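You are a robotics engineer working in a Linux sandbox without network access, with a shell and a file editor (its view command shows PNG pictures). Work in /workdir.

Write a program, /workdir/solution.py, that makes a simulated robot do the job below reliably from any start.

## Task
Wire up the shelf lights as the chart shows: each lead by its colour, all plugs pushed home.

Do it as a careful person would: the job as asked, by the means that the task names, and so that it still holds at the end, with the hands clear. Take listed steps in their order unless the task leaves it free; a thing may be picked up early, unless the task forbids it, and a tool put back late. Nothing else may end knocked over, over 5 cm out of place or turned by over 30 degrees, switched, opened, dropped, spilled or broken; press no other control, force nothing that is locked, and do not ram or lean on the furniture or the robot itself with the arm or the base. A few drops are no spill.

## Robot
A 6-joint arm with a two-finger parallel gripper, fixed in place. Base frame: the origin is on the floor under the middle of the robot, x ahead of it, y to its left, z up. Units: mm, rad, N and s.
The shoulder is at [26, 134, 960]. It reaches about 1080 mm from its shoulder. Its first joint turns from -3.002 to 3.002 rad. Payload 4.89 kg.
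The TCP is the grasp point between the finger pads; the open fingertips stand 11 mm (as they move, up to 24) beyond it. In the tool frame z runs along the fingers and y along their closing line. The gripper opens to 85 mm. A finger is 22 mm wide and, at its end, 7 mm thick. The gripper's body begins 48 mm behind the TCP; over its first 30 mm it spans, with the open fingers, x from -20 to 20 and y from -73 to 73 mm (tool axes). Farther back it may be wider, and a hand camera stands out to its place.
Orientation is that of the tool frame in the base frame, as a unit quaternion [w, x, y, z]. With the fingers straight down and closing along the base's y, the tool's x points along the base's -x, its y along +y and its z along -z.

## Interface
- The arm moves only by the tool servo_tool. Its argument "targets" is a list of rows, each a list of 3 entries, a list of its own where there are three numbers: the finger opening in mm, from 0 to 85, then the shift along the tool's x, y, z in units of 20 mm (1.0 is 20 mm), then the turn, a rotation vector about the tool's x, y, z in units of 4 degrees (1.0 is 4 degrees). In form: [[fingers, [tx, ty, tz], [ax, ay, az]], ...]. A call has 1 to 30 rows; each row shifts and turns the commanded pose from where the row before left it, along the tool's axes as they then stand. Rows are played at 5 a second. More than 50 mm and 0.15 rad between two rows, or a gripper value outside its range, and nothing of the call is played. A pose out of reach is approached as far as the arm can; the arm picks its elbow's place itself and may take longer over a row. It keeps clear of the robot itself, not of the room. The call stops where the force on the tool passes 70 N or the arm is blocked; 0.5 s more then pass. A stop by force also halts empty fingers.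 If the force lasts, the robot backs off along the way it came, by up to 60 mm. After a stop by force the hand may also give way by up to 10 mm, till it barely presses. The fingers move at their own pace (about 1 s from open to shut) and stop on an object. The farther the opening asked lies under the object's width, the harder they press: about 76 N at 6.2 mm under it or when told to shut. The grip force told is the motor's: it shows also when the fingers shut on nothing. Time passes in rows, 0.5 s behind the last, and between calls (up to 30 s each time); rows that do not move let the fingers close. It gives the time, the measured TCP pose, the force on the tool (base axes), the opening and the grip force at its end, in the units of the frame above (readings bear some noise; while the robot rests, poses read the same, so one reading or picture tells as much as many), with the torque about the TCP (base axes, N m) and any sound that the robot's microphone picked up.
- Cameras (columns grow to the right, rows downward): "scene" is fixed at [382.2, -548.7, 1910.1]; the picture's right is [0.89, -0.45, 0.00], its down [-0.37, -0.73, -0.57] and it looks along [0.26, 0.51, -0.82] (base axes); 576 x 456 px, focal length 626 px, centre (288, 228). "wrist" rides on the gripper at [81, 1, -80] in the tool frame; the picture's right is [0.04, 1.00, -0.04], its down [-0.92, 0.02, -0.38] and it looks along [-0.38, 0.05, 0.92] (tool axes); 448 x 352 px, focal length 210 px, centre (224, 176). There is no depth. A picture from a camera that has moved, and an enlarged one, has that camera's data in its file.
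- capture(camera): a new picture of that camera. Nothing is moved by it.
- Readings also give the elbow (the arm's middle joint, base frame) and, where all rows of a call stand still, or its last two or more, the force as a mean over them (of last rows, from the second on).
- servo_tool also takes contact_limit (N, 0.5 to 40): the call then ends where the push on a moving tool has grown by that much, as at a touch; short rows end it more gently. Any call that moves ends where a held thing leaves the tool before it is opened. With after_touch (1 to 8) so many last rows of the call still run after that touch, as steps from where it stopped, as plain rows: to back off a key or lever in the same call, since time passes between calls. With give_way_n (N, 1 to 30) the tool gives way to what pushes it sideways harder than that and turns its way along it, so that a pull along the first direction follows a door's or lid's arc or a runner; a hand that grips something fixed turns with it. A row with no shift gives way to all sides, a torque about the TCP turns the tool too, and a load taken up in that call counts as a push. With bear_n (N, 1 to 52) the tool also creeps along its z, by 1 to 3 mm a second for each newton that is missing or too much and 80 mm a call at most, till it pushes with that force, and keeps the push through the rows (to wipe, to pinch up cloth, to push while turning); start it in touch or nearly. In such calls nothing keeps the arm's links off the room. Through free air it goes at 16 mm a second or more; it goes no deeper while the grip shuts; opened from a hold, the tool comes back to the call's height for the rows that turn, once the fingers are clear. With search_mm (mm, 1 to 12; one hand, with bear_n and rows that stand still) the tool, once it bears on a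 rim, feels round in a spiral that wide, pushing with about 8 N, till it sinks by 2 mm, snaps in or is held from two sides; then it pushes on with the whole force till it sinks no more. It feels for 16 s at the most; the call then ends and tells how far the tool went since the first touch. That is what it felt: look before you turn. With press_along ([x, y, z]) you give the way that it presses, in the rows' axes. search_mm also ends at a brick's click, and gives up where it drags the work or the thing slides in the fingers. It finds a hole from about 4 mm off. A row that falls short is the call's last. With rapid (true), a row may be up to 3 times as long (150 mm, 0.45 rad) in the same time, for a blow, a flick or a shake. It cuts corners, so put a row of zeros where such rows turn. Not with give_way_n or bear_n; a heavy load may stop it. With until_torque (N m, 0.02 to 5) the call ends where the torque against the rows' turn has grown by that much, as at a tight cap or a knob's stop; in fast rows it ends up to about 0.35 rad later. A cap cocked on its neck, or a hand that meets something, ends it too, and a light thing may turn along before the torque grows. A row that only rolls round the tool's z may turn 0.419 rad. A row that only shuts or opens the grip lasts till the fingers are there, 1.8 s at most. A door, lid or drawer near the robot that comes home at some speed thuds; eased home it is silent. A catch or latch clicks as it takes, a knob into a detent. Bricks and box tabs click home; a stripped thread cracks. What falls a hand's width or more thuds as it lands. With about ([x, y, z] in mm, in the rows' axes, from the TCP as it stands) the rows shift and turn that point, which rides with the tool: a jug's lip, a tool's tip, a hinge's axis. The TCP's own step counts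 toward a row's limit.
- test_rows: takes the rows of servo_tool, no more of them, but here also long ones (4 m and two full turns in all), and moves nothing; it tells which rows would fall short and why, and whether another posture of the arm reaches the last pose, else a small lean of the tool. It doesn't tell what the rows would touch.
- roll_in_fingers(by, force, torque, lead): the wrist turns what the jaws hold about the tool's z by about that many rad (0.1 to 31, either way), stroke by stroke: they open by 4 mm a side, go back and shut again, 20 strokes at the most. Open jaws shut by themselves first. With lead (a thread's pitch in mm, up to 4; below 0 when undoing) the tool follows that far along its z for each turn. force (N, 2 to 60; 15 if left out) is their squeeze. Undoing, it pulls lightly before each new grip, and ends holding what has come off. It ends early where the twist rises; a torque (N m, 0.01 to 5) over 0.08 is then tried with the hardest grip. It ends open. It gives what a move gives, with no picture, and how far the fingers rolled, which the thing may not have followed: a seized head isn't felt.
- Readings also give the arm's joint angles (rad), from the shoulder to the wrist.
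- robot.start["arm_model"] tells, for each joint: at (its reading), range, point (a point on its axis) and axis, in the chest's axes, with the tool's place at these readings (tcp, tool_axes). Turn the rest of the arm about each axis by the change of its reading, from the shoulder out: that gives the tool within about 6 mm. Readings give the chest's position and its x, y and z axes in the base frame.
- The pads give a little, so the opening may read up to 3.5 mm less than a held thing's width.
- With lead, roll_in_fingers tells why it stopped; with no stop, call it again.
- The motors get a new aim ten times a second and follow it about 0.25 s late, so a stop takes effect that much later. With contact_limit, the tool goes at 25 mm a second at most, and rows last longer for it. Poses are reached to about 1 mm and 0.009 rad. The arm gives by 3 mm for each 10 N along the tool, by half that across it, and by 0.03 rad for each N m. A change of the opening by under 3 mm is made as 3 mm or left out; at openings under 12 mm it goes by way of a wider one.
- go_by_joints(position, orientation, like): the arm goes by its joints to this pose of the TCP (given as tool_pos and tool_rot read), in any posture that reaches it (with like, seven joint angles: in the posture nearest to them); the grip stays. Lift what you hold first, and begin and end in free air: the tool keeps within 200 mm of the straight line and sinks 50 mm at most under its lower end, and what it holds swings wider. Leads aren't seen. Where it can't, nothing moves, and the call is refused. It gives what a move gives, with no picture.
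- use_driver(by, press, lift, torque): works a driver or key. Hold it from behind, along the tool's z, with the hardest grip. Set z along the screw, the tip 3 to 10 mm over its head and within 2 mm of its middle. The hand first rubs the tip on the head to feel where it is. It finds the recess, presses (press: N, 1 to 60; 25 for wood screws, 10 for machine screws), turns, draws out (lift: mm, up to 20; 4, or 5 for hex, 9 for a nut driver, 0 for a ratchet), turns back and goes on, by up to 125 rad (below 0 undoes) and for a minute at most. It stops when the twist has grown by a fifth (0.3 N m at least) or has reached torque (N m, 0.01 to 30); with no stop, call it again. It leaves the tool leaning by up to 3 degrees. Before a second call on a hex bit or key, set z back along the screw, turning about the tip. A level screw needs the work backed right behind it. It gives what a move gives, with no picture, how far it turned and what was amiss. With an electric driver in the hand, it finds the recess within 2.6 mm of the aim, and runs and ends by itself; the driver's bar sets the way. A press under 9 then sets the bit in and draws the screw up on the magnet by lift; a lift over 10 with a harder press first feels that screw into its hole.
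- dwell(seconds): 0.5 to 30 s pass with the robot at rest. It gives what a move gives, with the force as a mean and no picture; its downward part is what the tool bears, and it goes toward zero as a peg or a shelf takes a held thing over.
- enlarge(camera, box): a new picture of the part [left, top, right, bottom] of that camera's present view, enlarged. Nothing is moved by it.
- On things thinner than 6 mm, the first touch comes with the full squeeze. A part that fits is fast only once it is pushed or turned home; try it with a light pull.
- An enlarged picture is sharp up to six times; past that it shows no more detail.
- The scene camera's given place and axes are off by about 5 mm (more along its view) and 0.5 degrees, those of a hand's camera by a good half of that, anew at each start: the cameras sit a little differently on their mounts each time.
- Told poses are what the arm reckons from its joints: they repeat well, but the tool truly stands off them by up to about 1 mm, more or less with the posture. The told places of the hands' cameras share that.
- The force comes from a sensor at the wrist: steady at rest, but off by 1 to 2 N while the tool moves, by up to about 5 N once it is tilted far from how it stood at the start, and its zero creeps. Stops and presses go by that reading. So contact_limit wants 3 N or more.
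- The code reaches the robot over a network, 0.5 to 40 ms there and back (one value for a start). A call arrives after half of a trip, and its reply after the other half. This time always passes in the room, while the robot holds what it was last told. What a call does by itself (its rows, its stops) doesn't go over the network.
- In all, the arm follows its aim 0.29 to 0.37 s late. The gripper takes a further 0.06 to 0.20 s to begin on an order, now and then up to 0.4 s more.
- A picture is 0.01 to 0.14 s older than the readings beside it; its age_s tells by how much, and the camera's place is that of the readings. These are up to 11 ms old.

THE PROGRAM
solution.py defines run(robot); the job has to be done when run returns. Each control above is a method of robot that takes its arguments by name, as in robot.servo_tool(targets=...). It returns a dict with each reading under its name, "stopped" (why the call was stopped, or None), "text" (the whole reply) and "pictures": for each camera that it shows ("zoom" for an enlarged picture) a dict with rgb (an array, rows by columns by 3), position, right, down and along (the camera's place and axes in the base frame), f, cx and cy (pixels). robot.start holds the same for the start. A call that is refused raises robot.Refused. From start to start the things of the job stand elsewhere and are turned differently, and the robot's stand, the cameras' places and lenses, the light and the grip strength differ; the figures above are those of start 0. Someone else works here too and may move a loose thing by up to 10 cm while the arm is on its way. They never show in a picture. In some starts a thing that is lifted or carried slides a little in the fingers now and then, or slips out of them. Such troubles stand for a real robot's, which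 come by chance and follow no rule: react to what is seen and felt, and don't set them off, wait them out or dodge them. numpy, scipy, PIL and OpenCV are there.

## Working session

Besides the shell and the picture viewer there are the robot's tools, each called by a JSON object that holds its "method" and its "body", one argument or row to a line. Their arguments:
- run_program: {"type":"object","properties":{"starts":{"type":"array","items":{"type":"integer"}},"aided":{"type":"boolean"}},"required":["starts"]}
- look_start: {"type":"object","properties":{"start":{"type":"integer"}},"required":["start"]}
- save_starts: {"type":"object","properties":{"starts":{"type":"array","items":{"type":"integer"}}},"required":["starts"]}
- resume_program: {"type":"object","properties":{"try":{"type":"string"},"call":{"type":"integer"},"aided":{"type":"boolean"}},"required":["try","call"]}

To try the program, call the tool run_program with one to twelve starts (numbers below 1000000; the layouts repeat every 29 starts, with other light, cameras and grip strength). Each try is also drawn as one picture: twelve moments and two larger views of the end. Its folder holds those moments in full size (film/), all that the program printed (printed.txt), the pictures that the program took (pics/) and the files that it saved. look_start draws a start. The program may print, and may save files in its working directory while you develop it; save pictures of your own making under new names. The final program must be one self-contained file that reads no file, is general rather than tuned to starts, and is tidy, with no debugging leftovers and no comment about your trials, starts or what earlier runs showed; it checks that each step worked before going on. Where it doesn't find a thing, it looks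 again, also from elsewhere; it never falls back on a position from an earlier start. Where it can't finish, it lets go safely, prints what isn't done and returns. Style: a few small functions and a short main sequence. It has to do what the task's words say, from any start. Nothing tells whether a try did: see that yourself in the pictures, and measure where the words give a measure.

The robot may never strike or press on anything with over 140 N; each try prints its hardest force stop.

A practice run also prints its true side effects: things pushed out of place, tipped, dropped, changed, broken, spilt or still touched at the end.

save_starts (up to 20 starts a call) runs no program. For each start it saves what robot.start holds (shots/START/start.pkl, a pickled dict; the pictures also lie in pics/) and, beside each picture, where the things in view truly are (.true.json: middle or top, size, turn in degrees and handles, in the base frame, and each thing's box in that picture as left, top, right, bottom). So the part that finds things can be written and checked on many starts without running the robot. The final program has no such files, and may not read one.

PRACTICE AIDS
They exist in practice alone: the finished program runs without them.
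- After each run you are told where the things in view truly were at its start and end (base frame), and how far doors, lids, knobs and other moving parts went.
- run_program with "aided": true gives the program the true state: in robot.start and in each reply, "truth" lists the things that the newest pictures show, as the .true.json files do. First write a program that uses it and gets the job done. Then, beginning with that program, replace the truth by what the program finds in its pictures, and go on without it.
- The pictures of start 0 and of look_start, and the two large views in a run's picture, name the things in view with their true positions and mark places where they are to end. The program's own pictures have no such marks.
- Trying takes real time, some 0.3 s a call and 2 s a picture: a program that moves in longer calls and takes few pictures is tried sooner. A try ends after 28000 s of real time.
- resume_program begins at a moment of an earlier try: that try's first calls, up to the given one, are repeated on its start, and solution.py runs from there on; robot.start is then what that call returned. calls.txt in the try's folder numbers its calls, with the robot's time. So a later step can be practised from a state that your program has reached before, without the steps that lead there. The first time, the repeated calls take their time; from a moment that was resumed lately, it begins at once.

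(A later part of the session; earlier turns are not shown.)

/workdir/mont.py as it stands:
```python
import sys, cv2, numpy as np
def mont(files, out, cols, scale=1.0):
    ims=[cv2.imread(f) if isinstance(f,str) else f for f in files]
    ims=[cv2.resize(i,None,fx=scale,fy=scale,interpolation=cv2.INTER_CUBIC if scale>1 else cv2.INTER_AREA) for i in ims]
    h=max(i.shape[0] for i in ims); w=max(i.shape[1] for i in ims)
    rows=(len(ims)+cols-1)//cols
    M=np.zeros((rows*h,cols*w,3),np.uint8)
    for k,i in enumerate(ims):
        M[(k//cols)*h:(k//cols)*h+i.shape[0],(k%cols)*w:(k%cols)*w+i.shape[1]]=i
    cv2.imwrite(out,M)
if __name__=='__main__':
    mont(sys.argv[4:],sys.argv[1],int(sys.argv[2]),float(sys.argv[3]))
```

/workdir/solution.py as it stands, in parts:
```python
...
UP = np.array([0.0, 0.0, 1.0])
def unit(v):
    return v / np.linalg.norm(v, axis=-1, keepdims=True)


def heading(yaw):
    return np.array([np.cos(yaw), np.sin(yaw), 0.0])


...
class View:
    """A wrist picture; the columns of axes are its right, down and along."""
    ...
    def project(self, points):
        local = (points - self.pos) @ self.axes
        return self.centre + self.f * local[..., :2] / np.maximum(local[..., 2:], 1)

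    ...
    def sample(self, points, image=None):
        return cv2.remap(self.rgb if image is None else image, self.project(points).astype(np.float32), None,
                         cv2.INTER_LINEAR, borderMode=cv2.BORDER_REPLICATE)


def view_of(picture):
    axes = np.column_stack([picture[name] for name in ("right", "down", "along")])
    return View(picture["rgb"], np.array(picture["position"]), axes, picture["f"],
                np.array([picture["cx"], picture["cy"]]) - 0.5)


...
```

{"method": "run_program", "body": {
  "starts": [1,2,4,7,15,17],
  "aided": true
}}

```text
start 1: the program ran to its end; ended at 40 s after 61 calls; force stops 0; side effects: none; picture: runs/008_start1/film.png
truly, at the start (base frame, mm): black lead middle [672.0, -82.0, 737.0]; black plug middle [657.0, 58.0, 740.0], turned 178.0 degrees; black plug middle [692.0, -220.0, 740.0], turned 25.0 degrees; red lead middle [742.0, -8.0, 741.0]; red plug middle [796.0, 114.0, 741.0], turned -135.0 degrees; red plug middle [779.0, -94.0, 741.0], turned -8.0 degrees; yellow lead middle [691.0, 428.0, 737.0]; yellow plug middle [724.0, 594.0, 740.0], turned -31.0 degrees; yellow plug middle [735.0, 258.0, 740.0], turned 17.0 degrees; green lead middle [763.0, 69.0, 737.0]; green plug middle [785.0, 269.0, 740.0], turned 4.0 degrees; green plug middle [741.0, -131.0, 740.0], turned 0.0 degrees; blue lead middle [747.0, 346.0, 737.0]; blue plug middle [777.0, 550.0, 740.0], turned -29.0 degrees; blue plug middle [704.0, 156.0, 740.0], turned -50.0 degrees
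truly, at the end (base frame, mm): black lead middle [672.0, -82.0, 737.0]; black plug middle [657.0, 58.0, 740.0], turned 178.0 degrees; black plug middle [692.0, -220.0, 740.0], turned 25.0 degrees; red lead middle [742.0, -8.0, 741.0]; red plug middle [796.0, 114.0, 741.0], turned -135.0 degrees; red plug middle [779.0, -94.0, 741.0], turned -8.0 degrees; yellow lead middle [691.0, 428.0, 737.0]; yellow plug middle [724.0, 594.0, 740.0], turned -31.0 degrees; yellow plug middle [735.0, 258.0, 740.0], turned 17.0 degrees; green lead middle [763.0, 69.0, 737.0]; green plug middle [785.0, 269.0, 740.0], turned 4.0 degrees; green plug middle [741.0, -131.0, 740.0], turned 0.0 degrees; blue lead middle [747.0, 346.0, 737.0]; blue plug middle [777.0, 550.0, 740.0], turned -29.0 degrees; blue plug middle [704.0, 156.0, 740.0], turned -50.0 degrees; wiring chart middle [1059.0, 118.0, 865.0], turned -88.0 degrees
   rim 0.91   rim 0.91   rim 0.93   rim 0.91   rim 0.91   rim 0.9   rim 0.91   rim 0.91   rim 0.91   rim 0.9   rim 0.9   rim 0.9   rim 0.91   rim 0.91   rim 0.91   rim 0.91   rim 0.92   rim 0.91   rim 0.9   rim 0.83   rim 0.9   rim 0.92   rim 0.91   rim 0.91   rim 0.86   rim 0.86   rim 0.91   rim 0.91   rim 0.92   rim 0.9   rim 0.91   rim 0.86   rim 0.91   rim 0.9   rim 0.9   rim 0.89   rim 0.89
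BA [ 1.9  2.3 -2.1  5.8 -0.1  2.3] [3 3 4 6 4 4 4 3 3 3] 0 0.06566077407646134 [3.6 2.7 0.2]
S [670.  581.8 537.3 446.5 398.  355.5 312.9 199.7  99.9   0. ] [ 802.8 -136.6  768.3] -5.251741562357958
True True True True

start 2: the program ran to its end; ended at 41 s after 60 calls; force stops 0; side effects: none; picture: runs/008_start2/film.png
truly, at the start (base frame, mm): black lead middle [708.0, 91.0, 743.0]; black plug middle [707.0, 232.0, 746.0], turned -110.0 degrees; black plug middle [716.0, -50.0, 745.0], turned 8.0 degrees; red lead middle [655.0, 213.0, 742.0]; red plug middle [656.0, 353.0, 745.0], turned 179.0 degrees; red plug middle [670.0, 77.0, 745.0], turned -9.0 degrees; yellow lead middle [554.0, 576.0, 742.0]; yellow plug middle [558.0, 736.0, 745.0], turned -131.0 degrees; yellow plug middle [539.0, 403.0, 745.0], turned 26.0 degrees; green lead middle [636.0, 336.0, 742.0]; green plug middle [549.0, 517.0, 745.0], turned 41.0 degrees; green plug middle [723.0, 155.0, 745.0], turned 40.0 degrees; blue lead middle [526.0, 438.0, 742.0]; blue plug middle [486.0, 646.0, 745.0], turned -6.0 degrees; blue plug middle [584.0, 240.0, 745.0], turned -19.0 degrees
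truly, at the end (base frame, mm): black lead middle [708.0, 91.0, 743.0]; black plug middle [707.0, 232.0, 746.0], turned -110.0 degrees; red lead middle [655.0, 213.0, 742.0]; red plug middle [656.0, 353.0, 745.0], turned 179.0 degrees; red plug middle [670.0, 77.0, 745.0], turned -9.0 degrees; yellow lead middle [554.0, 576.0, 742.0]; yellow plug middle [558.0, 736.0, 745.0], turned -131.0 degrees; yellow plug middle [539.0, 403.0, 745.0], turned 26.0 degrees; green lead middle [636.0, 336.0, 742.0]; green plug middle [549.0, 517.0, 745.0], turned 41.0 degrees; green plug middle [723.0, 155.0, 745.0], turned 40.0 degrees; blue lead middle [526.0, 438.0, 742.0]; blue plug middle [486.0, 646.0, 745.0], turned -6.0 degrees; blue plug middle [584.0, 240.0, 745.0], turned -19.0 degrees; wiring chart middle [906.0, 611.0, 877.0], turned -84.0 degrees
   rim 0.9   rim 0.91   rim 0.91   rim 0.9   rim 0.9   rim 0.9   rim 0.92   rim 0.91   rim 0.89   rim 0.89   rim 0.89   rim 0.9   rim 0.9   rim 0.9   rim 0.89   rim 0.9   rim 0.92   rim 0.91   rim 0.9   rim 0.84   rim 0.91   rim 0.91   rim 0.91   rim 0.9   rim 0.87   rim 0.87   rim 0.91   rim 0.91   rim 0.92   rim 0.89   rim 0.86   rim 0.9   rim 0.91   rim 0.89   rim 0.9   rim 0.9
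BA [-1.5  0.5  3.1 -0.4 -1.2  0.3] [3 3 4 6 4 4 4 2 3 3] 0 0.0568859690612548 [2.9 2.9 0.1]
S [670.6 581.7 537.8 445.7 397.9 355.9 313.9 199.8 100.    0. ] [770.   96.8 772.8] 12.962717871214728
True True True True

start 4: the program ran to its end; ended at 37 s after 62 calls; force stops 0; side effects: none; picture: runs/008_start4/film.png
truly, at the start (base frame, mm): black lead middle [522.0, 42.0, 747.0]; black plug middle [512.0, 177.0, 750.0], turned 4.0 degrees; black plug middle [483.0, -88.0, 750.0], turned 148.0 degrees; red lead middle [624.0, 202.0, 747.0]; red plug middle [644.0, 340.0, 750.0], turned 3.0 degrees; red plug middle [585.0, 70.0, 750.0], turned 173.0 degrees; yellow lead middle [629.0, 618.0, 748.0]; yellow plug middle [587.0, 794.0, 750.0], turned 19.0 degrees; yellow plug middle [658.0, 439.0, 750.0], turned -179.0 degrees; green lead middle [565.0, 337.0, 746.0]; green plug middle [551.0, 526.0, 750.0], turned -17.0 degrees; green plug middle [560.0, 152.0, 750.0], turned 154.0 degrees; blue lead middle [630.0, 467.0, 746.0]; blue plug middle [665.0, 684.0, 750.0], turned 172.0 degrees; blue plug middle [619.0, 248.0, 750.0], turned 2.0 degrees
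truly, at the end (base frame, mm): black lead middle [522.0, 42.0, 747.0]; black plug middle [512.0, 177.0, 750.0], turned 4.0 degrees; black plug middle [483.0, -88.0, 750.0], turned 148.0 degrees; red lead middle [624.0, 202.0, 747.0]; red plug middle [644.0, 340.0, 750.0], turned 3.0 degrees; red plug middle [585.0, 70.0, 750.0], turned 173.0 degrees; yellow lead middle [629.0, 618.0, 748.0]; yellow plug middle [587.0, 794.0, 750.0], turned 19.0 degrees; yellow plug middle [658.0, 439.0, 750.0], turned -179.0 degrees; green lead middle [565.0, 337.0, 746.0]; green plug middle [551.0, 526.0, 750.0], turned -17.0 degrees; green plug middle [560.0, 152.0, 750.0], turned 154.0 degrees; blue lead middle [630.0, 467.0, 746.0]; blue plug middle [665.0, 684.0, 750.0], turned 172.0 degrees; blue plug middle [619.0, 248.0, 750.0], turned 2.0 degrees; wiring chart middle [896.0, 419.0, 886.0], turned -92.0 degrees
   rim 0.88   rim 0.92   rim 0.91   rim 0.91   rim 0.91   rim 0.89   rim 0.9   rim 0.92   rim 0.9   rim 0.91   rim 0.87   rim 0.89   rim 0.9   rim 0.92   rim 0.92   rim 0.91   rim 0.9   rim 0.91   rim 0.89   rim 0.88   rim 0.81   rim 0.91   rim 0.92   rim 0.9   rim 0.9   rim 0.85   rim 0.83   rim 0.88   rim 0.88   rim 0.9   rim 0.92   rim 0.91   rim 0.87   rim 0.92   rim 0.91   rim 0.9   rim 0.89   rim 0.91
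BA [-1.9  2.3 -3.6  2.6 -0.7 -0.5] [3 3 4 7 4 4 4 3 3 3] 0 0.04229987522960635 [2.7 5.6 1. ]
S [670.3 582.9 537.4 448.3 399.  355.5 312.1 200.1 100.1   0. ] [663.1  65.5 779.4] -1.637744741417227
True True True True

start 7: the program ran to its end; ended at 41 s after 62 calls; force stops 0; side effects: none; picture: runs/008_start7/film.png
truly, at the start (base frame, mm): black lead middle [750.0, -123.0, 735.0]; black plug middle [677.0, -22.0, 738.0], turned -125.0 degrees; black plug middle [736.0, -251.0, 738.0], turned -28.0 degrees; red lead middle [799.0, -138.0, 735.0]; red plug middle [770.0, -2.0, 738.0], turned 11.0 degrees; red plug middle [864.0, -256.0, 738.0], turned -140.0 degrees; yellow lead middle [793.0, 424.0, 735.0]; yellow plug middle [814.0, 592.0, 738.0], turned 5.0 degrees; yellow plug middle [832.0, 277.0, 739.0], turned -19.0 degrees; green lead middle [763.0, 284.0, 738.0]; green plug middle [735.0, 470.0, 739.0], turned -78.0 degrees; green plug middle [712.0, 95.0, 738.0], turned -13.0 degrees; blue lead middle [806.0, 318.0, 736.0]; blue plug middle [841.0, 529.0, 739.0], turned -98.0 degrees; blue plug middle [826.0, 102.0, 738.0], turned 0.0 degrees
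truly, at the end (base frame, mm): black lead middle [750.0, -123.0, 735.0]; black plug middle [677.0, -22.0, 738.0], turned -125.0 degrees; black plug middle [736.0, -251.0, 738.0], turned -28.0 degrees; red lead middle [799.0, -138.0, 735.0]; red plug middle [770.0, -2.0, 738.0], turned 11.0 degrees; red plug middle [864.0, -256.0, 738.0], turned -140.0 degrees; yellow lead middle [793.0, 424.0, 735.0]; yellow plug middle [814.0, 592.0, 738.0], turned 5.0 degrees; yellow plug middle [832.0, 277.0, 739.0], turned -19.0 degrees; green lead middle [763.0, 284.0, 738.0]; green plug middle [735.0, 470.0, 739.0], turned -78.0 degrees; green plug middle [712.0, 95.0, 738.0], turned -13.0 degrees; blue lead middle [806.0, 318.0, 736.0]; blue plug middle [841.0, 529.0, 739.0], turned -98.0 degrees; blue plug middle [826.0, 102.0, 738.0], turned 0.0 degrees; wiring chart middle [1111.0, 211.0, 859.0], turned -94.0 degrees
   rim 0.91   rim 0.92   rim 0.91   rim 0.9   rim 0.91   rim 0.88   rim 0.91   rim 0.92   rim 0.9   rim 0.91   rim 0.91   rim 0.9   rim 0.87   rim 0.91   rim 0.91   rim 0.91   rim 0.87   rim 0.91   rim 0.9   rim 0.88   rim 0.79   rim 0.9   rim 0.92   rim 0.91   rim 0.91   rim 0.86   rim 0.75   rim 0.89   rim 0.9   rim 0.91   rim 0.91   rim 0.9   rim 0.85   rim 0.92   rim 0.91   rim 0.9   rim 0.89   rim 0.91
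BA [-1.2  0.3 -2.8 -3.5  1.1 -0. ] [3 3 4 7 4 4 4 3 3 3] 0 0.05373475292907022 [3.8 4.1 2.6]
S [671.8 581.6 539.  444.1 397.8 357.  316.3 200.1 100.    0. ] [ 812.4 -138.3  767.4] -7.70723114079182
True True True True

start 15: the program ran to its end; ended at 38 s after 62 calls; force stops 0; side effects: none; picture: runs/008_start15/film.png
truly, at the start (base frame, mm): black lead middle [582.0, 3.0, 733.0]; black plug middle [609.0, 138.0, 736.0], turned -21.0 degrees; black plug middle [618.0, -126.0, 736.0], turned -152.0 degrees; red lead middle [707.0, 25.0, 733.0]; red plug middle [740.0, 146.0, 736.0], turned -175.0 degrees; red plug middle [597.0, -36.0, 736.0], turned -94.0 degrees; yellow lead middle [830.0, 490.0, 733.0]; yellow plug middle [873.0, 665.0, 736.0], turned 155.0 degrees; yellow plug middle [807.0, 312.0, 736.0], turned -10.0 degrees; green lead middle [705.0, 247.0, 733.0]; green plug middle [710.0, 448.0, 736.0], turned -2.0 degrees; green plug middle [695.0, 45.0, 736.0], turned 176.0 degrees; blue lead middle [779.0, 439.0, 733.0]; blue plug middle [842.0, 651.0, 736.0], turned -11.0 degrees; blue plug middle [722.0, 225.0, 736.0], turned 151.0 degrees
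truly, at the end (base frame, mm): black lead middle [582.0, 3.0, 733.0]; black plug middle [609.0, 138.0, 736.0], turned -21.0 degrees; black plug middle [618.0, -126.0, 736.0], turned -152.0 degrees; red lead middle [707.0, 25.0, 733.0]; red plug middle [740.0, 146.0, 736.0], turned -175.0 degrees; red plug middle [597.0, -36.0, 736.0], turned -94.0 degrees; yellow lead middle [830.0, 490.0, 733.0]; yellow plug middle [873.0, 665.0, 736.0], turned 155.0 degrees; yellow plug middle [807.0, 312.0, 736.0], turned -10.0 degrees; green lead middle [705.0, 247.0, 733.0]; green plug middle [710.0, 448.0, 736.0], turned -2.0 degrees; green plug middle [695.0, 45.0, 736.0], turned 176.0 degrees; blue lead middle [779.0, 439.0, 733.0]; blue plug middle [842.0, 651.0, 736.0], turned -11.0 degrees; blue plug middle [722.0, 225.0, 736.0], turned 151.0 degrees; wiring chart middle [1071.0, 163.0, 861.0], turned -88.0 degrees
   rim 0.91   rim 0.91   rim 0.91   rim 0.91   rim 0.91   rim 0.9   rim 0.92   rim 0.92   rim 0.91   rim 0.9   rim 0.91   rim 0.89   rim 0.9   rim 0.92   rim 0.92   rim 0.9   rim 0.85   rim 0.92   rim 0.91   rim 0.89   rim 0.8   rim 0.91   rim 0.93   rim 0.92   rim 0.91   rim 0.87   rim 0.85   rim 0.91   rim 0.91   rim 0.92   rim 0.91   rim 0.9   rim 0.88   rim 0.91   rim 0.9   rim 0.89   rim 0.9   rim 0.92
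BA [ 0.9 -2.  -1.8  1.5  0.4 -5.8] [3 3 4 7 4 4 4 3 3 3] 0 0.06516612225585038 [6.  2.6 1.2]
S [670.8 582.5 537.8 447.3 398.6 355.9 313.  200.3 100.1   0. ] [740.9 -87.6 765.3] -12.913323475746166
True True True True

start 17: the program ran to its end; ended at 37 s after 62 calls; force stops 0; side effects: none; picture: runs/008_start17/film.png
truly, at the start (base frame, mm): black lead middle [475.0, 249.0, 742.0]; black plug middle [435.0, 384.0, 745.0], turned -168.0 degrees; black plug middle [513.0, 113.0, 745.0], turned 20.0 degrees; red lead middle [514.0, 344.0, 742.0]; red plug middle [523.0, 484.0, 745.0], turned 173.0 degrees; red plug middle [501.0, 204.0, 745.0], turned 0.0 degrees; yellow lead middle [421.0, 785.0, 742.0]; yellow plug middle [449.0, 949.0, 745.0], turned 156.0 degrees; yellow plug middle [490.0, 644.0, 746.0], turned 34.0 degrees; green lead middle [507.0, 497.0, 742.0]; green plug middle [511.0, 697.0, 745.0], turned 7.0 degrees; green plug middle [539.0, 304.0, 746.0], turned -125.0 degrees; blue lead middle [356.0, 647.0, 741.0]; blue plug middle [344.0, 864.0, 745.0], turned -164.0 degrees; blue plug middle [410.0, 448.0, 745.0], turned 61.0 degrees
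truly, at the end (base frame, mm): black lead middle [475.0, 249.0, 742.0]; black plug middle [435.0, 384.0, 745.0], turned -168.0 degrees; black plug middle [513.0, 113.0, 745.0], turned 20.0 degrees; red lead middle [514.0, 344.0, 742.0]; red plug middle [523.0, 484.0, 745.0], turned 173.0 degrees; red plug middle [501.0, 204.0, 745.0], turned 0.0 degrees; yellow lead middle [421.0, 785.0, 742.0]; yellow plug middle [449.0, 949.0, 745.0], turned 156.0 degrees; yellow plug middle [490.0, 644.0, 746.0], turned 34.0 degrees; green lead middle [507.0, 497.0, 742.0]; green plug middle [511.0, 697.0, 745.0], turned 7.0 degrees; green plug middle [539.0, 304.0, 746.0], turned -125.0 degrees; blue lead middle [356.0, 647.0, 741.0]; blue plug middle [344.0, 864.0, 745.0], turned -164.0 degrees; blue plug middle [410.0, 448.0, 745.0], turned 61.0 degrees; wiring chart middle [827.0, 662.0, 869.0], turned -66.0 degrees
   rim 0.91   rim 0.9   rim 0.9   rim 0.9   rim 0.91   rim 0.89   rim 0.91   rim 0.91   rim 0.9   rim 0.9   rim 0.9   rim 0.91   rim 0.9   rim 0.92   rim 0.91   rim 0.91   rim 0.89   rim 0.91   rim 0.89   rim 0.87   rim 0.79   rim 0.9   rim 0.91   rim 0.9   rim 0.89   rim 0.85   rim 0.83   rim 0.89   rim 0.9   rim 0.91   rim 0.91   rim 0.9   rim 0.86   rim 0.91   rim 0.9   rim 0.9   rim 0.88   rim 0.9
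BA [-0.8  3.1 -0.4 -0.5 -3.   5. ] [3 3 4 7 4 4 4 3 3 3] 0 0.07148896031410595 [3.8 2.2 2.3]
S [671.  582.1 538.1 446.  398.1 356.1 313.9 200.  100.1   0. ] [639.  233.8 774.6] 12.087080994256999
True True True True
```

```bash
cd /workdir; sed -i "/print('   rim'/d" src/b_survey.py; cat > t5.py <<'E'
from solution import *
import pickle,glob
from mont import mont
ims=[]
for f in sorted(glob.glob('runs/008_*/over.pkl')):
    d=pickle.load(open(f,'rb'));S=d['S']
    left=unit(S[0]-S[-1]);fw=np.cross(left,UP)
    xs=np.arange(60,-320,-1.);ys=np.arange(1000,-330,-1.)
    G=S[-1]+xs[:,None,None]*fw+ys[None,:,None]*left-UP*35
    vs=[View(**v) for v in d['views']]
    k=np.argmin([np.linalg.norm(G-v.pos,axis=2) for v in vs],0)
    im=np.choose(k[...,None],[v.sample(G) for v in vs])[...,::-1].copy()
    for x in (0,-100,-200): cv2.line(im,(0,60-x),(100,60-x),(255,255,255))
    for y in range(-300,1000,100): cv2.putText(im,str(y),(1000-y,375),0,0.5,(0,255,255))
    ims.append(im)
mont(ims,'v/a.png',2,0.75)
E
python3 t5.py
```

```text
(no output)
```

View /workdir/v/a.png

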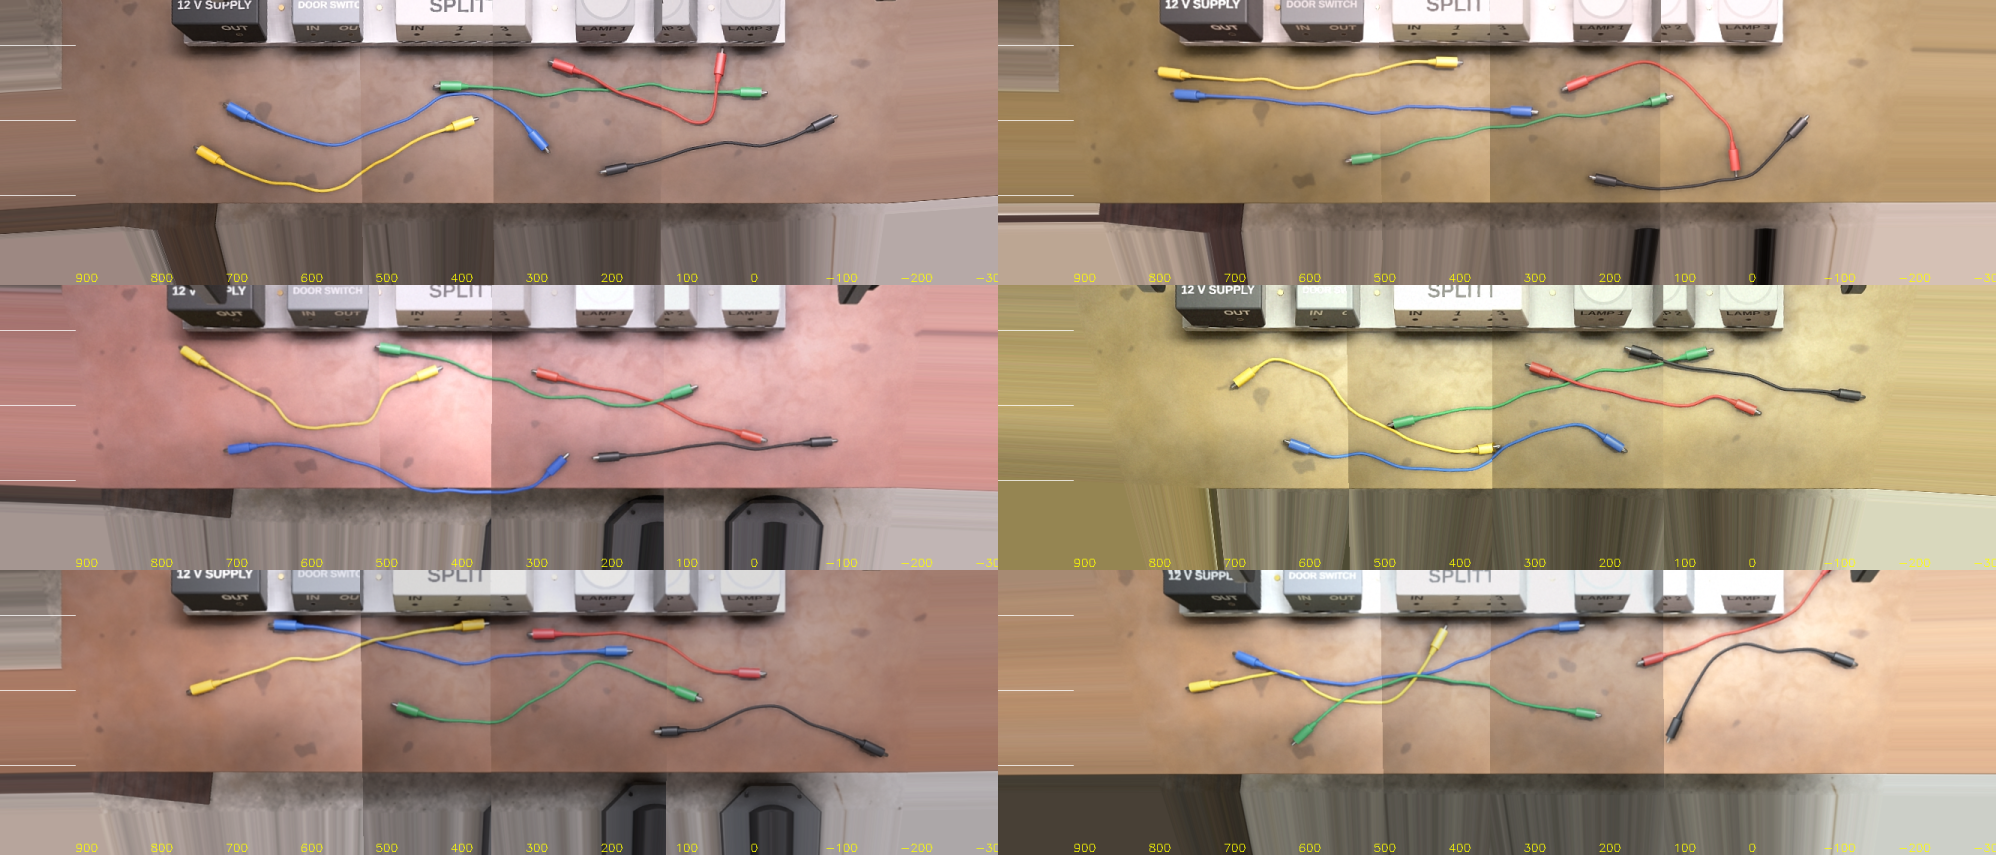

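```bash
cd /workdir; cat > t6.py <<'E'
from solution import *
import pickle,glob,json
from mont import mont
COL={'black':(90,90,90),'red':(0,0,255),'yellow':(0,220,255),'green':(0,200,0),'blue':(255,100,0),'t':(255,255,255)}
A=np.zeros((700,700,3),np.uint8);B=A.copy();C=A.copy()
def feat(rgb):
    l=np.log(rgb.astype(float)+12);return np.stack([l[...,0]-l[...,1],l[...,1]-l[...,2],l.max(-1)],-1)
def plot(im,x,y,c):
    for u,v in zip(np.ravel(x),np.ravel(y)): cv2.circle(im,(int(350+u*230),int(400-v*230)),1,c,-1)
def add(v,things):
    for t in things:
        if 'plug' not in t['name']: continue
        c=np.array(t['centre']);col=t['name'].split()[0]
        uv=v.project(c)
        if not(20<uv[0]<v.rgb.shape[1]-20 and 20<uv[1]<v.rgb.shape[0]-20): continue
        e=min([np.array(q) for x in things if x['name']==col+' lead' for q in x['corners']],key=lambda q:np.linalg.norm(q-c))
        d=unit(c-e);n=np.cross(d,UP)
        if np.linalg.norm(c-e)>23: continue
        f=feat(v.sample(c+np.linspace(-7,7,3)[:,None,None]*d+np.linspace(-3,3,5)[None,:,None]*n))
        g=feat(v.sample(c+np.linspace(-25,25,11)[:,None,None]*d+np.linspace(-25,25,11)[None,:,None]*n));bg=np.median(g.reshape(-1,3),0)
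        plot(A,f[...,0],f[...,1],COL[col]);plot(A,bg[0],bg[1],COL['t']);D=f-bg
        plot(B,D[...,0],D[...,1],COL[col]);plot(C,np.hypot(D[...,0],D[...,1]),D[...,2],COL[col])
for f in sorted(glob.glob('runs/008_*/over.pkl')):
    d=pickle.load(open(f,'rb'))
    for v in d['views']: add(View(**v),d['truth'])
for s in glob.glob('shots/*'):
    add(view_of(pickle.load(open(s+'/start.pkl','rb'))['pictures']['scene']),json.load(open(s+'/pics/000_scene.true.json'))['things'])
for im in (A,B,C):
    for k in np.arange(-1.5,2,.5): cv2.line(im,(int(350+k*230),0),(int(350+k*230),700),(50,50,50+100*(k==0)));cv2.line(im,(0,int(400-k*230)),(700,int(400-k*230)),(50,50,int(50+100*(k==0))))
mont([A,B,C],'v/a.png',3,0.9)
E
sed -i 's/(50,50,50+100\*(k==0))/(50,50,int(50+100*(k==0)))/' t6.py; python3 t6.py
```

```text
(no output)
```

View /workdir/v/a.png

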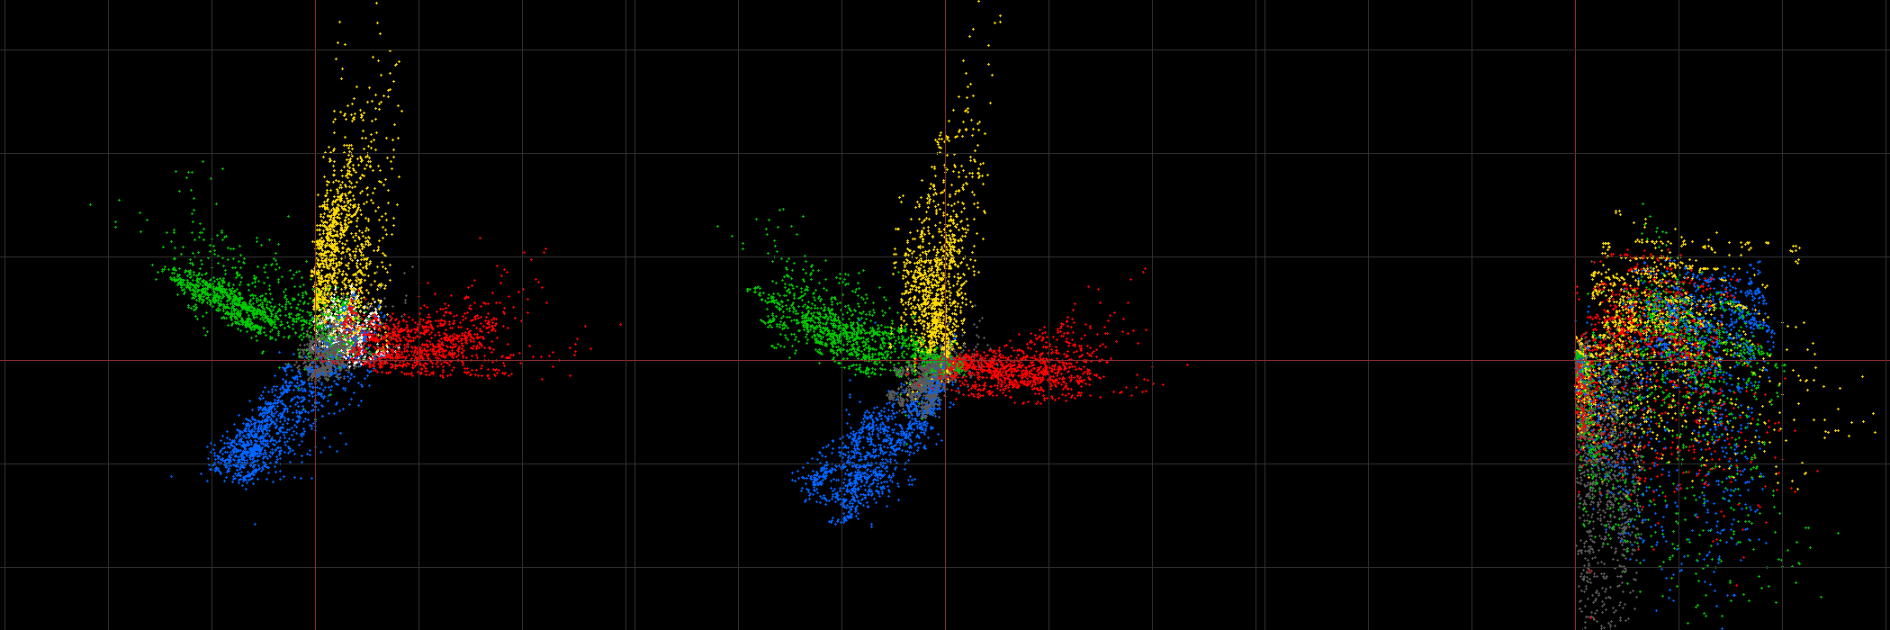

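```bash
cd /workdir; cat > src/c_see.py <<'E'


# From here on, places are in the bench frame: its origin is on the table under the socket of lamp 3,
# x points into the sockets and y runs to the left along the rail.
RAIL_ENDS = (-45, 762)
BOX_HEIGHT, SOCKET_HEIGHT = 58.0, 35.0
PLUG_RADIUS, BODY_HALF, PIN_LENGTH, CABLE = 6.25, 13.0, 9.5, 4.3
# The chart: each colour's two sockets in the order of plugging, and the lead's length from plug to plug.
LEADS = {"black": (0, 1), "red": (2, 3), "blue": (9, 6), "green": (8, 5), "yellow": (7, 4)}
LENGTHS = {"black": 282, "red": 282, "blue": 442, "green": 402, "yellow": 362}


def patch(along, across, spacing=1.0):
    """Points that fill a rectangle and its mirror image across the x axis."""
    a, b = (np.linspace(*span, int((span[1] - span[0]) / spacing) + 1) for span in (along, across))
    return np.array([(x, side * y, 0) for x in a for y in b for side in (1, -1)])


def turned(points, yaw):
    return points @ Rotation.from_euler("z", yaw).as_matrix().T


def ramp(value, zero, one):
    return np.clip((value - zero) / (one - zero), 0, 1)


@dataclass
class Spot:
    """A plug's middle or a point of a cable, with the direction toward the lead's end."""
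    pos: np.ndarray
    yaw: float
    score: float = 0.0


class Map:
    """How much each point of a level grid looks like each lead."""

    def __init__(self, low, high, z, cell):
        self.cell = cell
        self.grid = np.stack(np.broadcast_arrays(*np.mgrid[low[0]:high[0]:cell, low[1]:high[1]:cell], z), axis=-1)
        self.x, self.y = self.grid[..., 0], self.grid[..., 1]
        self.layers = {colour: np.zeros(self.x.shape, np.float32) for colour in LEADS}
        self.range = np.full(self.x.shape, np.inf)
        self.rgb = np.zeros(self.grid.shape, np.uint8) #DEV

    def add(self, view, usable):
        if usable.sum() < 100:
            return
        rgb = view.sample(self.grid)
        distance = np.where(usable, np.linalg.norm(self.grid - view.pos, axis=2), np.inf)
        nearer = distance < self.range
        self.range[nearer] = distance[nearer]
        self.rgb[nearer] = rgb[nearer] #DEV
        rgb[~usable] = np.median(rgb[usable], axis=0)
        for colour, layer in colour_layers(rgb, cv2.medianBlur(rgb, int(60 / self.cell) | 1)).items():
            self.layers[colour][nearer] = layer[nearer]

    def read(self, layer, points):
        cells = (points[..., :2] - self.grid[0, 0, :2]) / self.cell
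        return ndimage.map_coordinates(layer, np.moveaxis(cells, -1, 0), order=1)


def colour_layers(rgb, table):
    """Tell the leads by their hue and by how they stand out from the table round them."""
    def tones(image):
        log = np.log(image.astype(np.float32) + 12)
        return log[..., 0] - log[..., 1], log[..., 1] - log[..., 2], log.max(axis=2)

    (red, yellow, light), (red0, yellow0, light0) = tones(cv2.GaussianBlur(rgb, (0, 0), 0.7)), tones(table)
    layers = {
        "red": ramp(red - red0, 0.12, 0.26) * ramp(red - yellow, 0, 0.15) * ramp(light - light0 + red - red0, -0.2, 0.1),
        "yellow": ramp(yellow - yellow0, 0.12, 0.28) * ramp(red, -0.15, -0.07) * ramp(yellow - red, 0, 0.15)
        * ramp(light - light0 + yellow - yellow0, -0.05, 0.2),
        "green": ramp(red, -0.08, -0.2) * ramp(red - red0, -0.12, -0.25) * ramp(yellow, -0.05, 0.05),
        "blue": ramp(red + yellow, -0.22, -0.42) * ramp(yellow, -0.05, -0.15),
    }
    greyer = 1 - (red * red0 + yellow * yellow0) / (red0 ** 2 + yellow0 ** 2 + 0.005)
    dark = light0 - light
    layers["black"] = (ramp(np.minimum(dark, 0.9) + 0.5 * np.clip(greyer, -0.5, 1), 0.5, 0.85)
                       * (1 - np.maximum.reduce(list(layers.values()))))
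    return layers


# Parts of an outline with their weights: the colour is expected in some and not in the others.
PLUG_OUTLINE = [(patch((-12.5, 12.5), (0.75, 5.75), 1.25), 0.8), (patch((-21, -14), (0.5, 2.5)), 0.1),
                (patch((-34, -24), (0.5, 0.5)), 0.1), (patch((-12, 12), (7, 9), 2), -0.35),
                (patch((14, 18), (3.5, 6)), -0.15), (patch((-19, -15), (5, 6.5)), -0.1),
                (patch((16, 28), (0.5, 1.5)), -0.1)]
CABLE_OUTLINE = [(patch((-12, 12), (0.5, 1.5)), 1.0), (patch((-12, 12), (3, 5)), -0.7)]


def fit_outline(seen, colour, outline, pos, yaws, reach):
    """The best place for the outline within reach of pos, from coarse to fine."""
    points = np.concatenate([part for part, _ in outline])
    weights = np.concatenate([np.full(len(part), weight / len(part)) for part, weight in outline])
    for spread in (0.14, 0.05, 0.02, 0):
        places = pos + patch((-reach, reach), (0, reach), reach / 2)
        scores = np.array([seen.read(seen.layers[colour], places[:, None] + turned(points, yaw)) @ weights
                           for yaw in yaws])
        i, j = np.unravel_index(scores.argmax(), scores.shape)
        pos, yaws, reach = places[j], yaws[i] + np.linspace(-spread, spread, 5), reach / 2.5
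    return Spot(pos, yaws[0], scores.max())


def find_plugs(seen, colour):
    """The plugs of this colour, the clearest first."""
    thick = cv2.GaussianBlur(seen.layers[colour], (0, 0), 5 / seen.cell)
    plugs = []
    for _ in range(6):
        if thick.max() < 0.45:
            break
        peak = seen.grid.reshape(-1, 3)[thick.argmax()]
        plug = fit_outline(seen, colour, PLUG_OUTLINE, peak, np.arange(24) * np.pi / 12, 6)
        thick[np.linalg.norm(seen.grid - peak, axis=2) < 22] = 0
        if plug.score > 0.55 and all(np.linalg.norm(plug.pos - other.pos) > 12 for other in plugs):
            plugs.append(plug)
    return sorted(plugs, key=lambda plug: -plug.score)


def trace_cable(seen, colour, plug):
    """Spots every 6 mm along the cable, from this plug's boot on."""
    spots, reach = [Spot(plug.pos - 24 * heading(plug.yaw), plug.yaw)], np.arange(2, 26, 2.0)
    bends = np.linspace(-0.5, 0.5, 21)
    while len(spots) * 6 < LENGTHS[colour] - 48:
        last = spots[-1]
        ways = np.array([heading(last.yaw + bend) for bend in bends])
        scores = seen.read(seen.layers[colour], last.pos - reach[:, None, None] * ways).mean(axis=0)
        best = np.argmax(ndimage.gaussian_filter1d(scores, 1) - 0.3 * bends ** 2)
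        if scores[best] < 0.15:
            break
        spots.append(Spot(last.pos - 6 * ways[best], last.yaw + bends[best], scores[best]))
    return spots
E
cat src/[abc]_*.py > solution.py; cat > dbg.py <<'E'
import cv2,numpy as np
COL={'black':(200,200,200),'red':(0,0,255),'yellow':(0,220,255),'green':(0,200,0),'blue':(255,100,0)}
def draw_map(m,spots=(),traces=()):
    a=m.rgb[...,::-1].copy();b=np.clip(sum(m.layers[c][...,None]*np.array(COL[c]) for c in COL),0,255).astype(np.uint8)
    a=a[::-1,::-1].copy();b=b[::-1,::-1].copy()
    px=lambda p:(int(round((m.y.max()-p[1])/m.cell)),int(round((m.x.max()-p[0])/m.cell)))
    for s in spots:
        d=np.array([np.cos(s.yaw),np.sin(s.yaw),0]);n=np.array([-d[1],d[0],0])
        cv2.polylines(a,[np.array([px(s.pos+d*u+n*v) for u,v in((13,6.25),(23,0),(13,-6.25),(-13,-6.25),(-13,6.25))])],True,(255,255,255))
        cv2.putText(b,'%.2f'%s.score,px(s.pos+[-20,10,0]),0,0.45,(255,255,255))
    for s in traces: cv2.circle(a,px(s.pos),1,(255,255,255),-1)
    return np.vstack([a,b])
E
cat > t5.py <<'E'
from solution import *
import pickle,glob,time
from mont import mont
from dbg import draw_map
ims=[]
for f in sorted(glob.glob('runs/008_*/over.pkl')):
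    d=pickle.load(open(f,'rb'));S=d['S'];t=time.time()
    left=unit((S[0]-S[-1])*[1,1,0]);fw=np.cross(left,UP);R=np.column_stack([fw,left,UP]);o=S[-1]-35*UP
    m=Map((-210,-200),(60,900),5,1.)
    for v in d['views']:
        v=View(**v);v=replace(v,pos=(v.pos-o)@R,axes=R.T@v.axes);p=v.project(m.grid)
        m.add(v,np.all((p>0)&(p<[447,351]),2)&(m.x>-206)&((m.x<-3)|(m.y<-47)|(m.y>765)))
    P={c:find_plugs(m,c) for c in LEADS}
    T={c:trace_cable(m,c,P[c][0]) for c in P if P[c]}
    print(time.time()-t,{c:(len(P[c]),len(T[c])*6+48) for c in T})
    ims.append(draw_map(m,sum(P.values(),[]),sum(T.values(),[])))
mont(ims,'v/a.png',2,0.88)
E
python3 t5.py
```

```text
0.9152839183807373 {'black': (6, 276), 'red': (3, 282), 'blue': (3, 444), 'green': (3, 402), 'yellow': (3, 366)}
0.8752288818359375 {'black': (6, 192), 'red': (4, 282), 'blue': (3, 444), 'green': (2, 402), 'yellow': (2, 366)}
0.777266263961792 {'black': (6, 282), 'red': (2, 282), 'blue': (3, 66), 'green': (2, 402), 'yellow': (3, 366)}
0.8651480674743652 {'black': (6, 282), 'red': (3, 282), 'blue': (2, 444), 'green': (4, 402), 'yellow': (1, 366)}
0.9801628589630127 {'black': (6, 282), 'red': (2, 282), 'blue': (4, 444), 'green': (4, 402), 'yellow': (4, 366)}
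0.7709534168243408 {'black': (6, 282), 'red': (1, 282), 'blue': (3, 444), 'green': (2, 402), 'yellow': (3, 366)}
```

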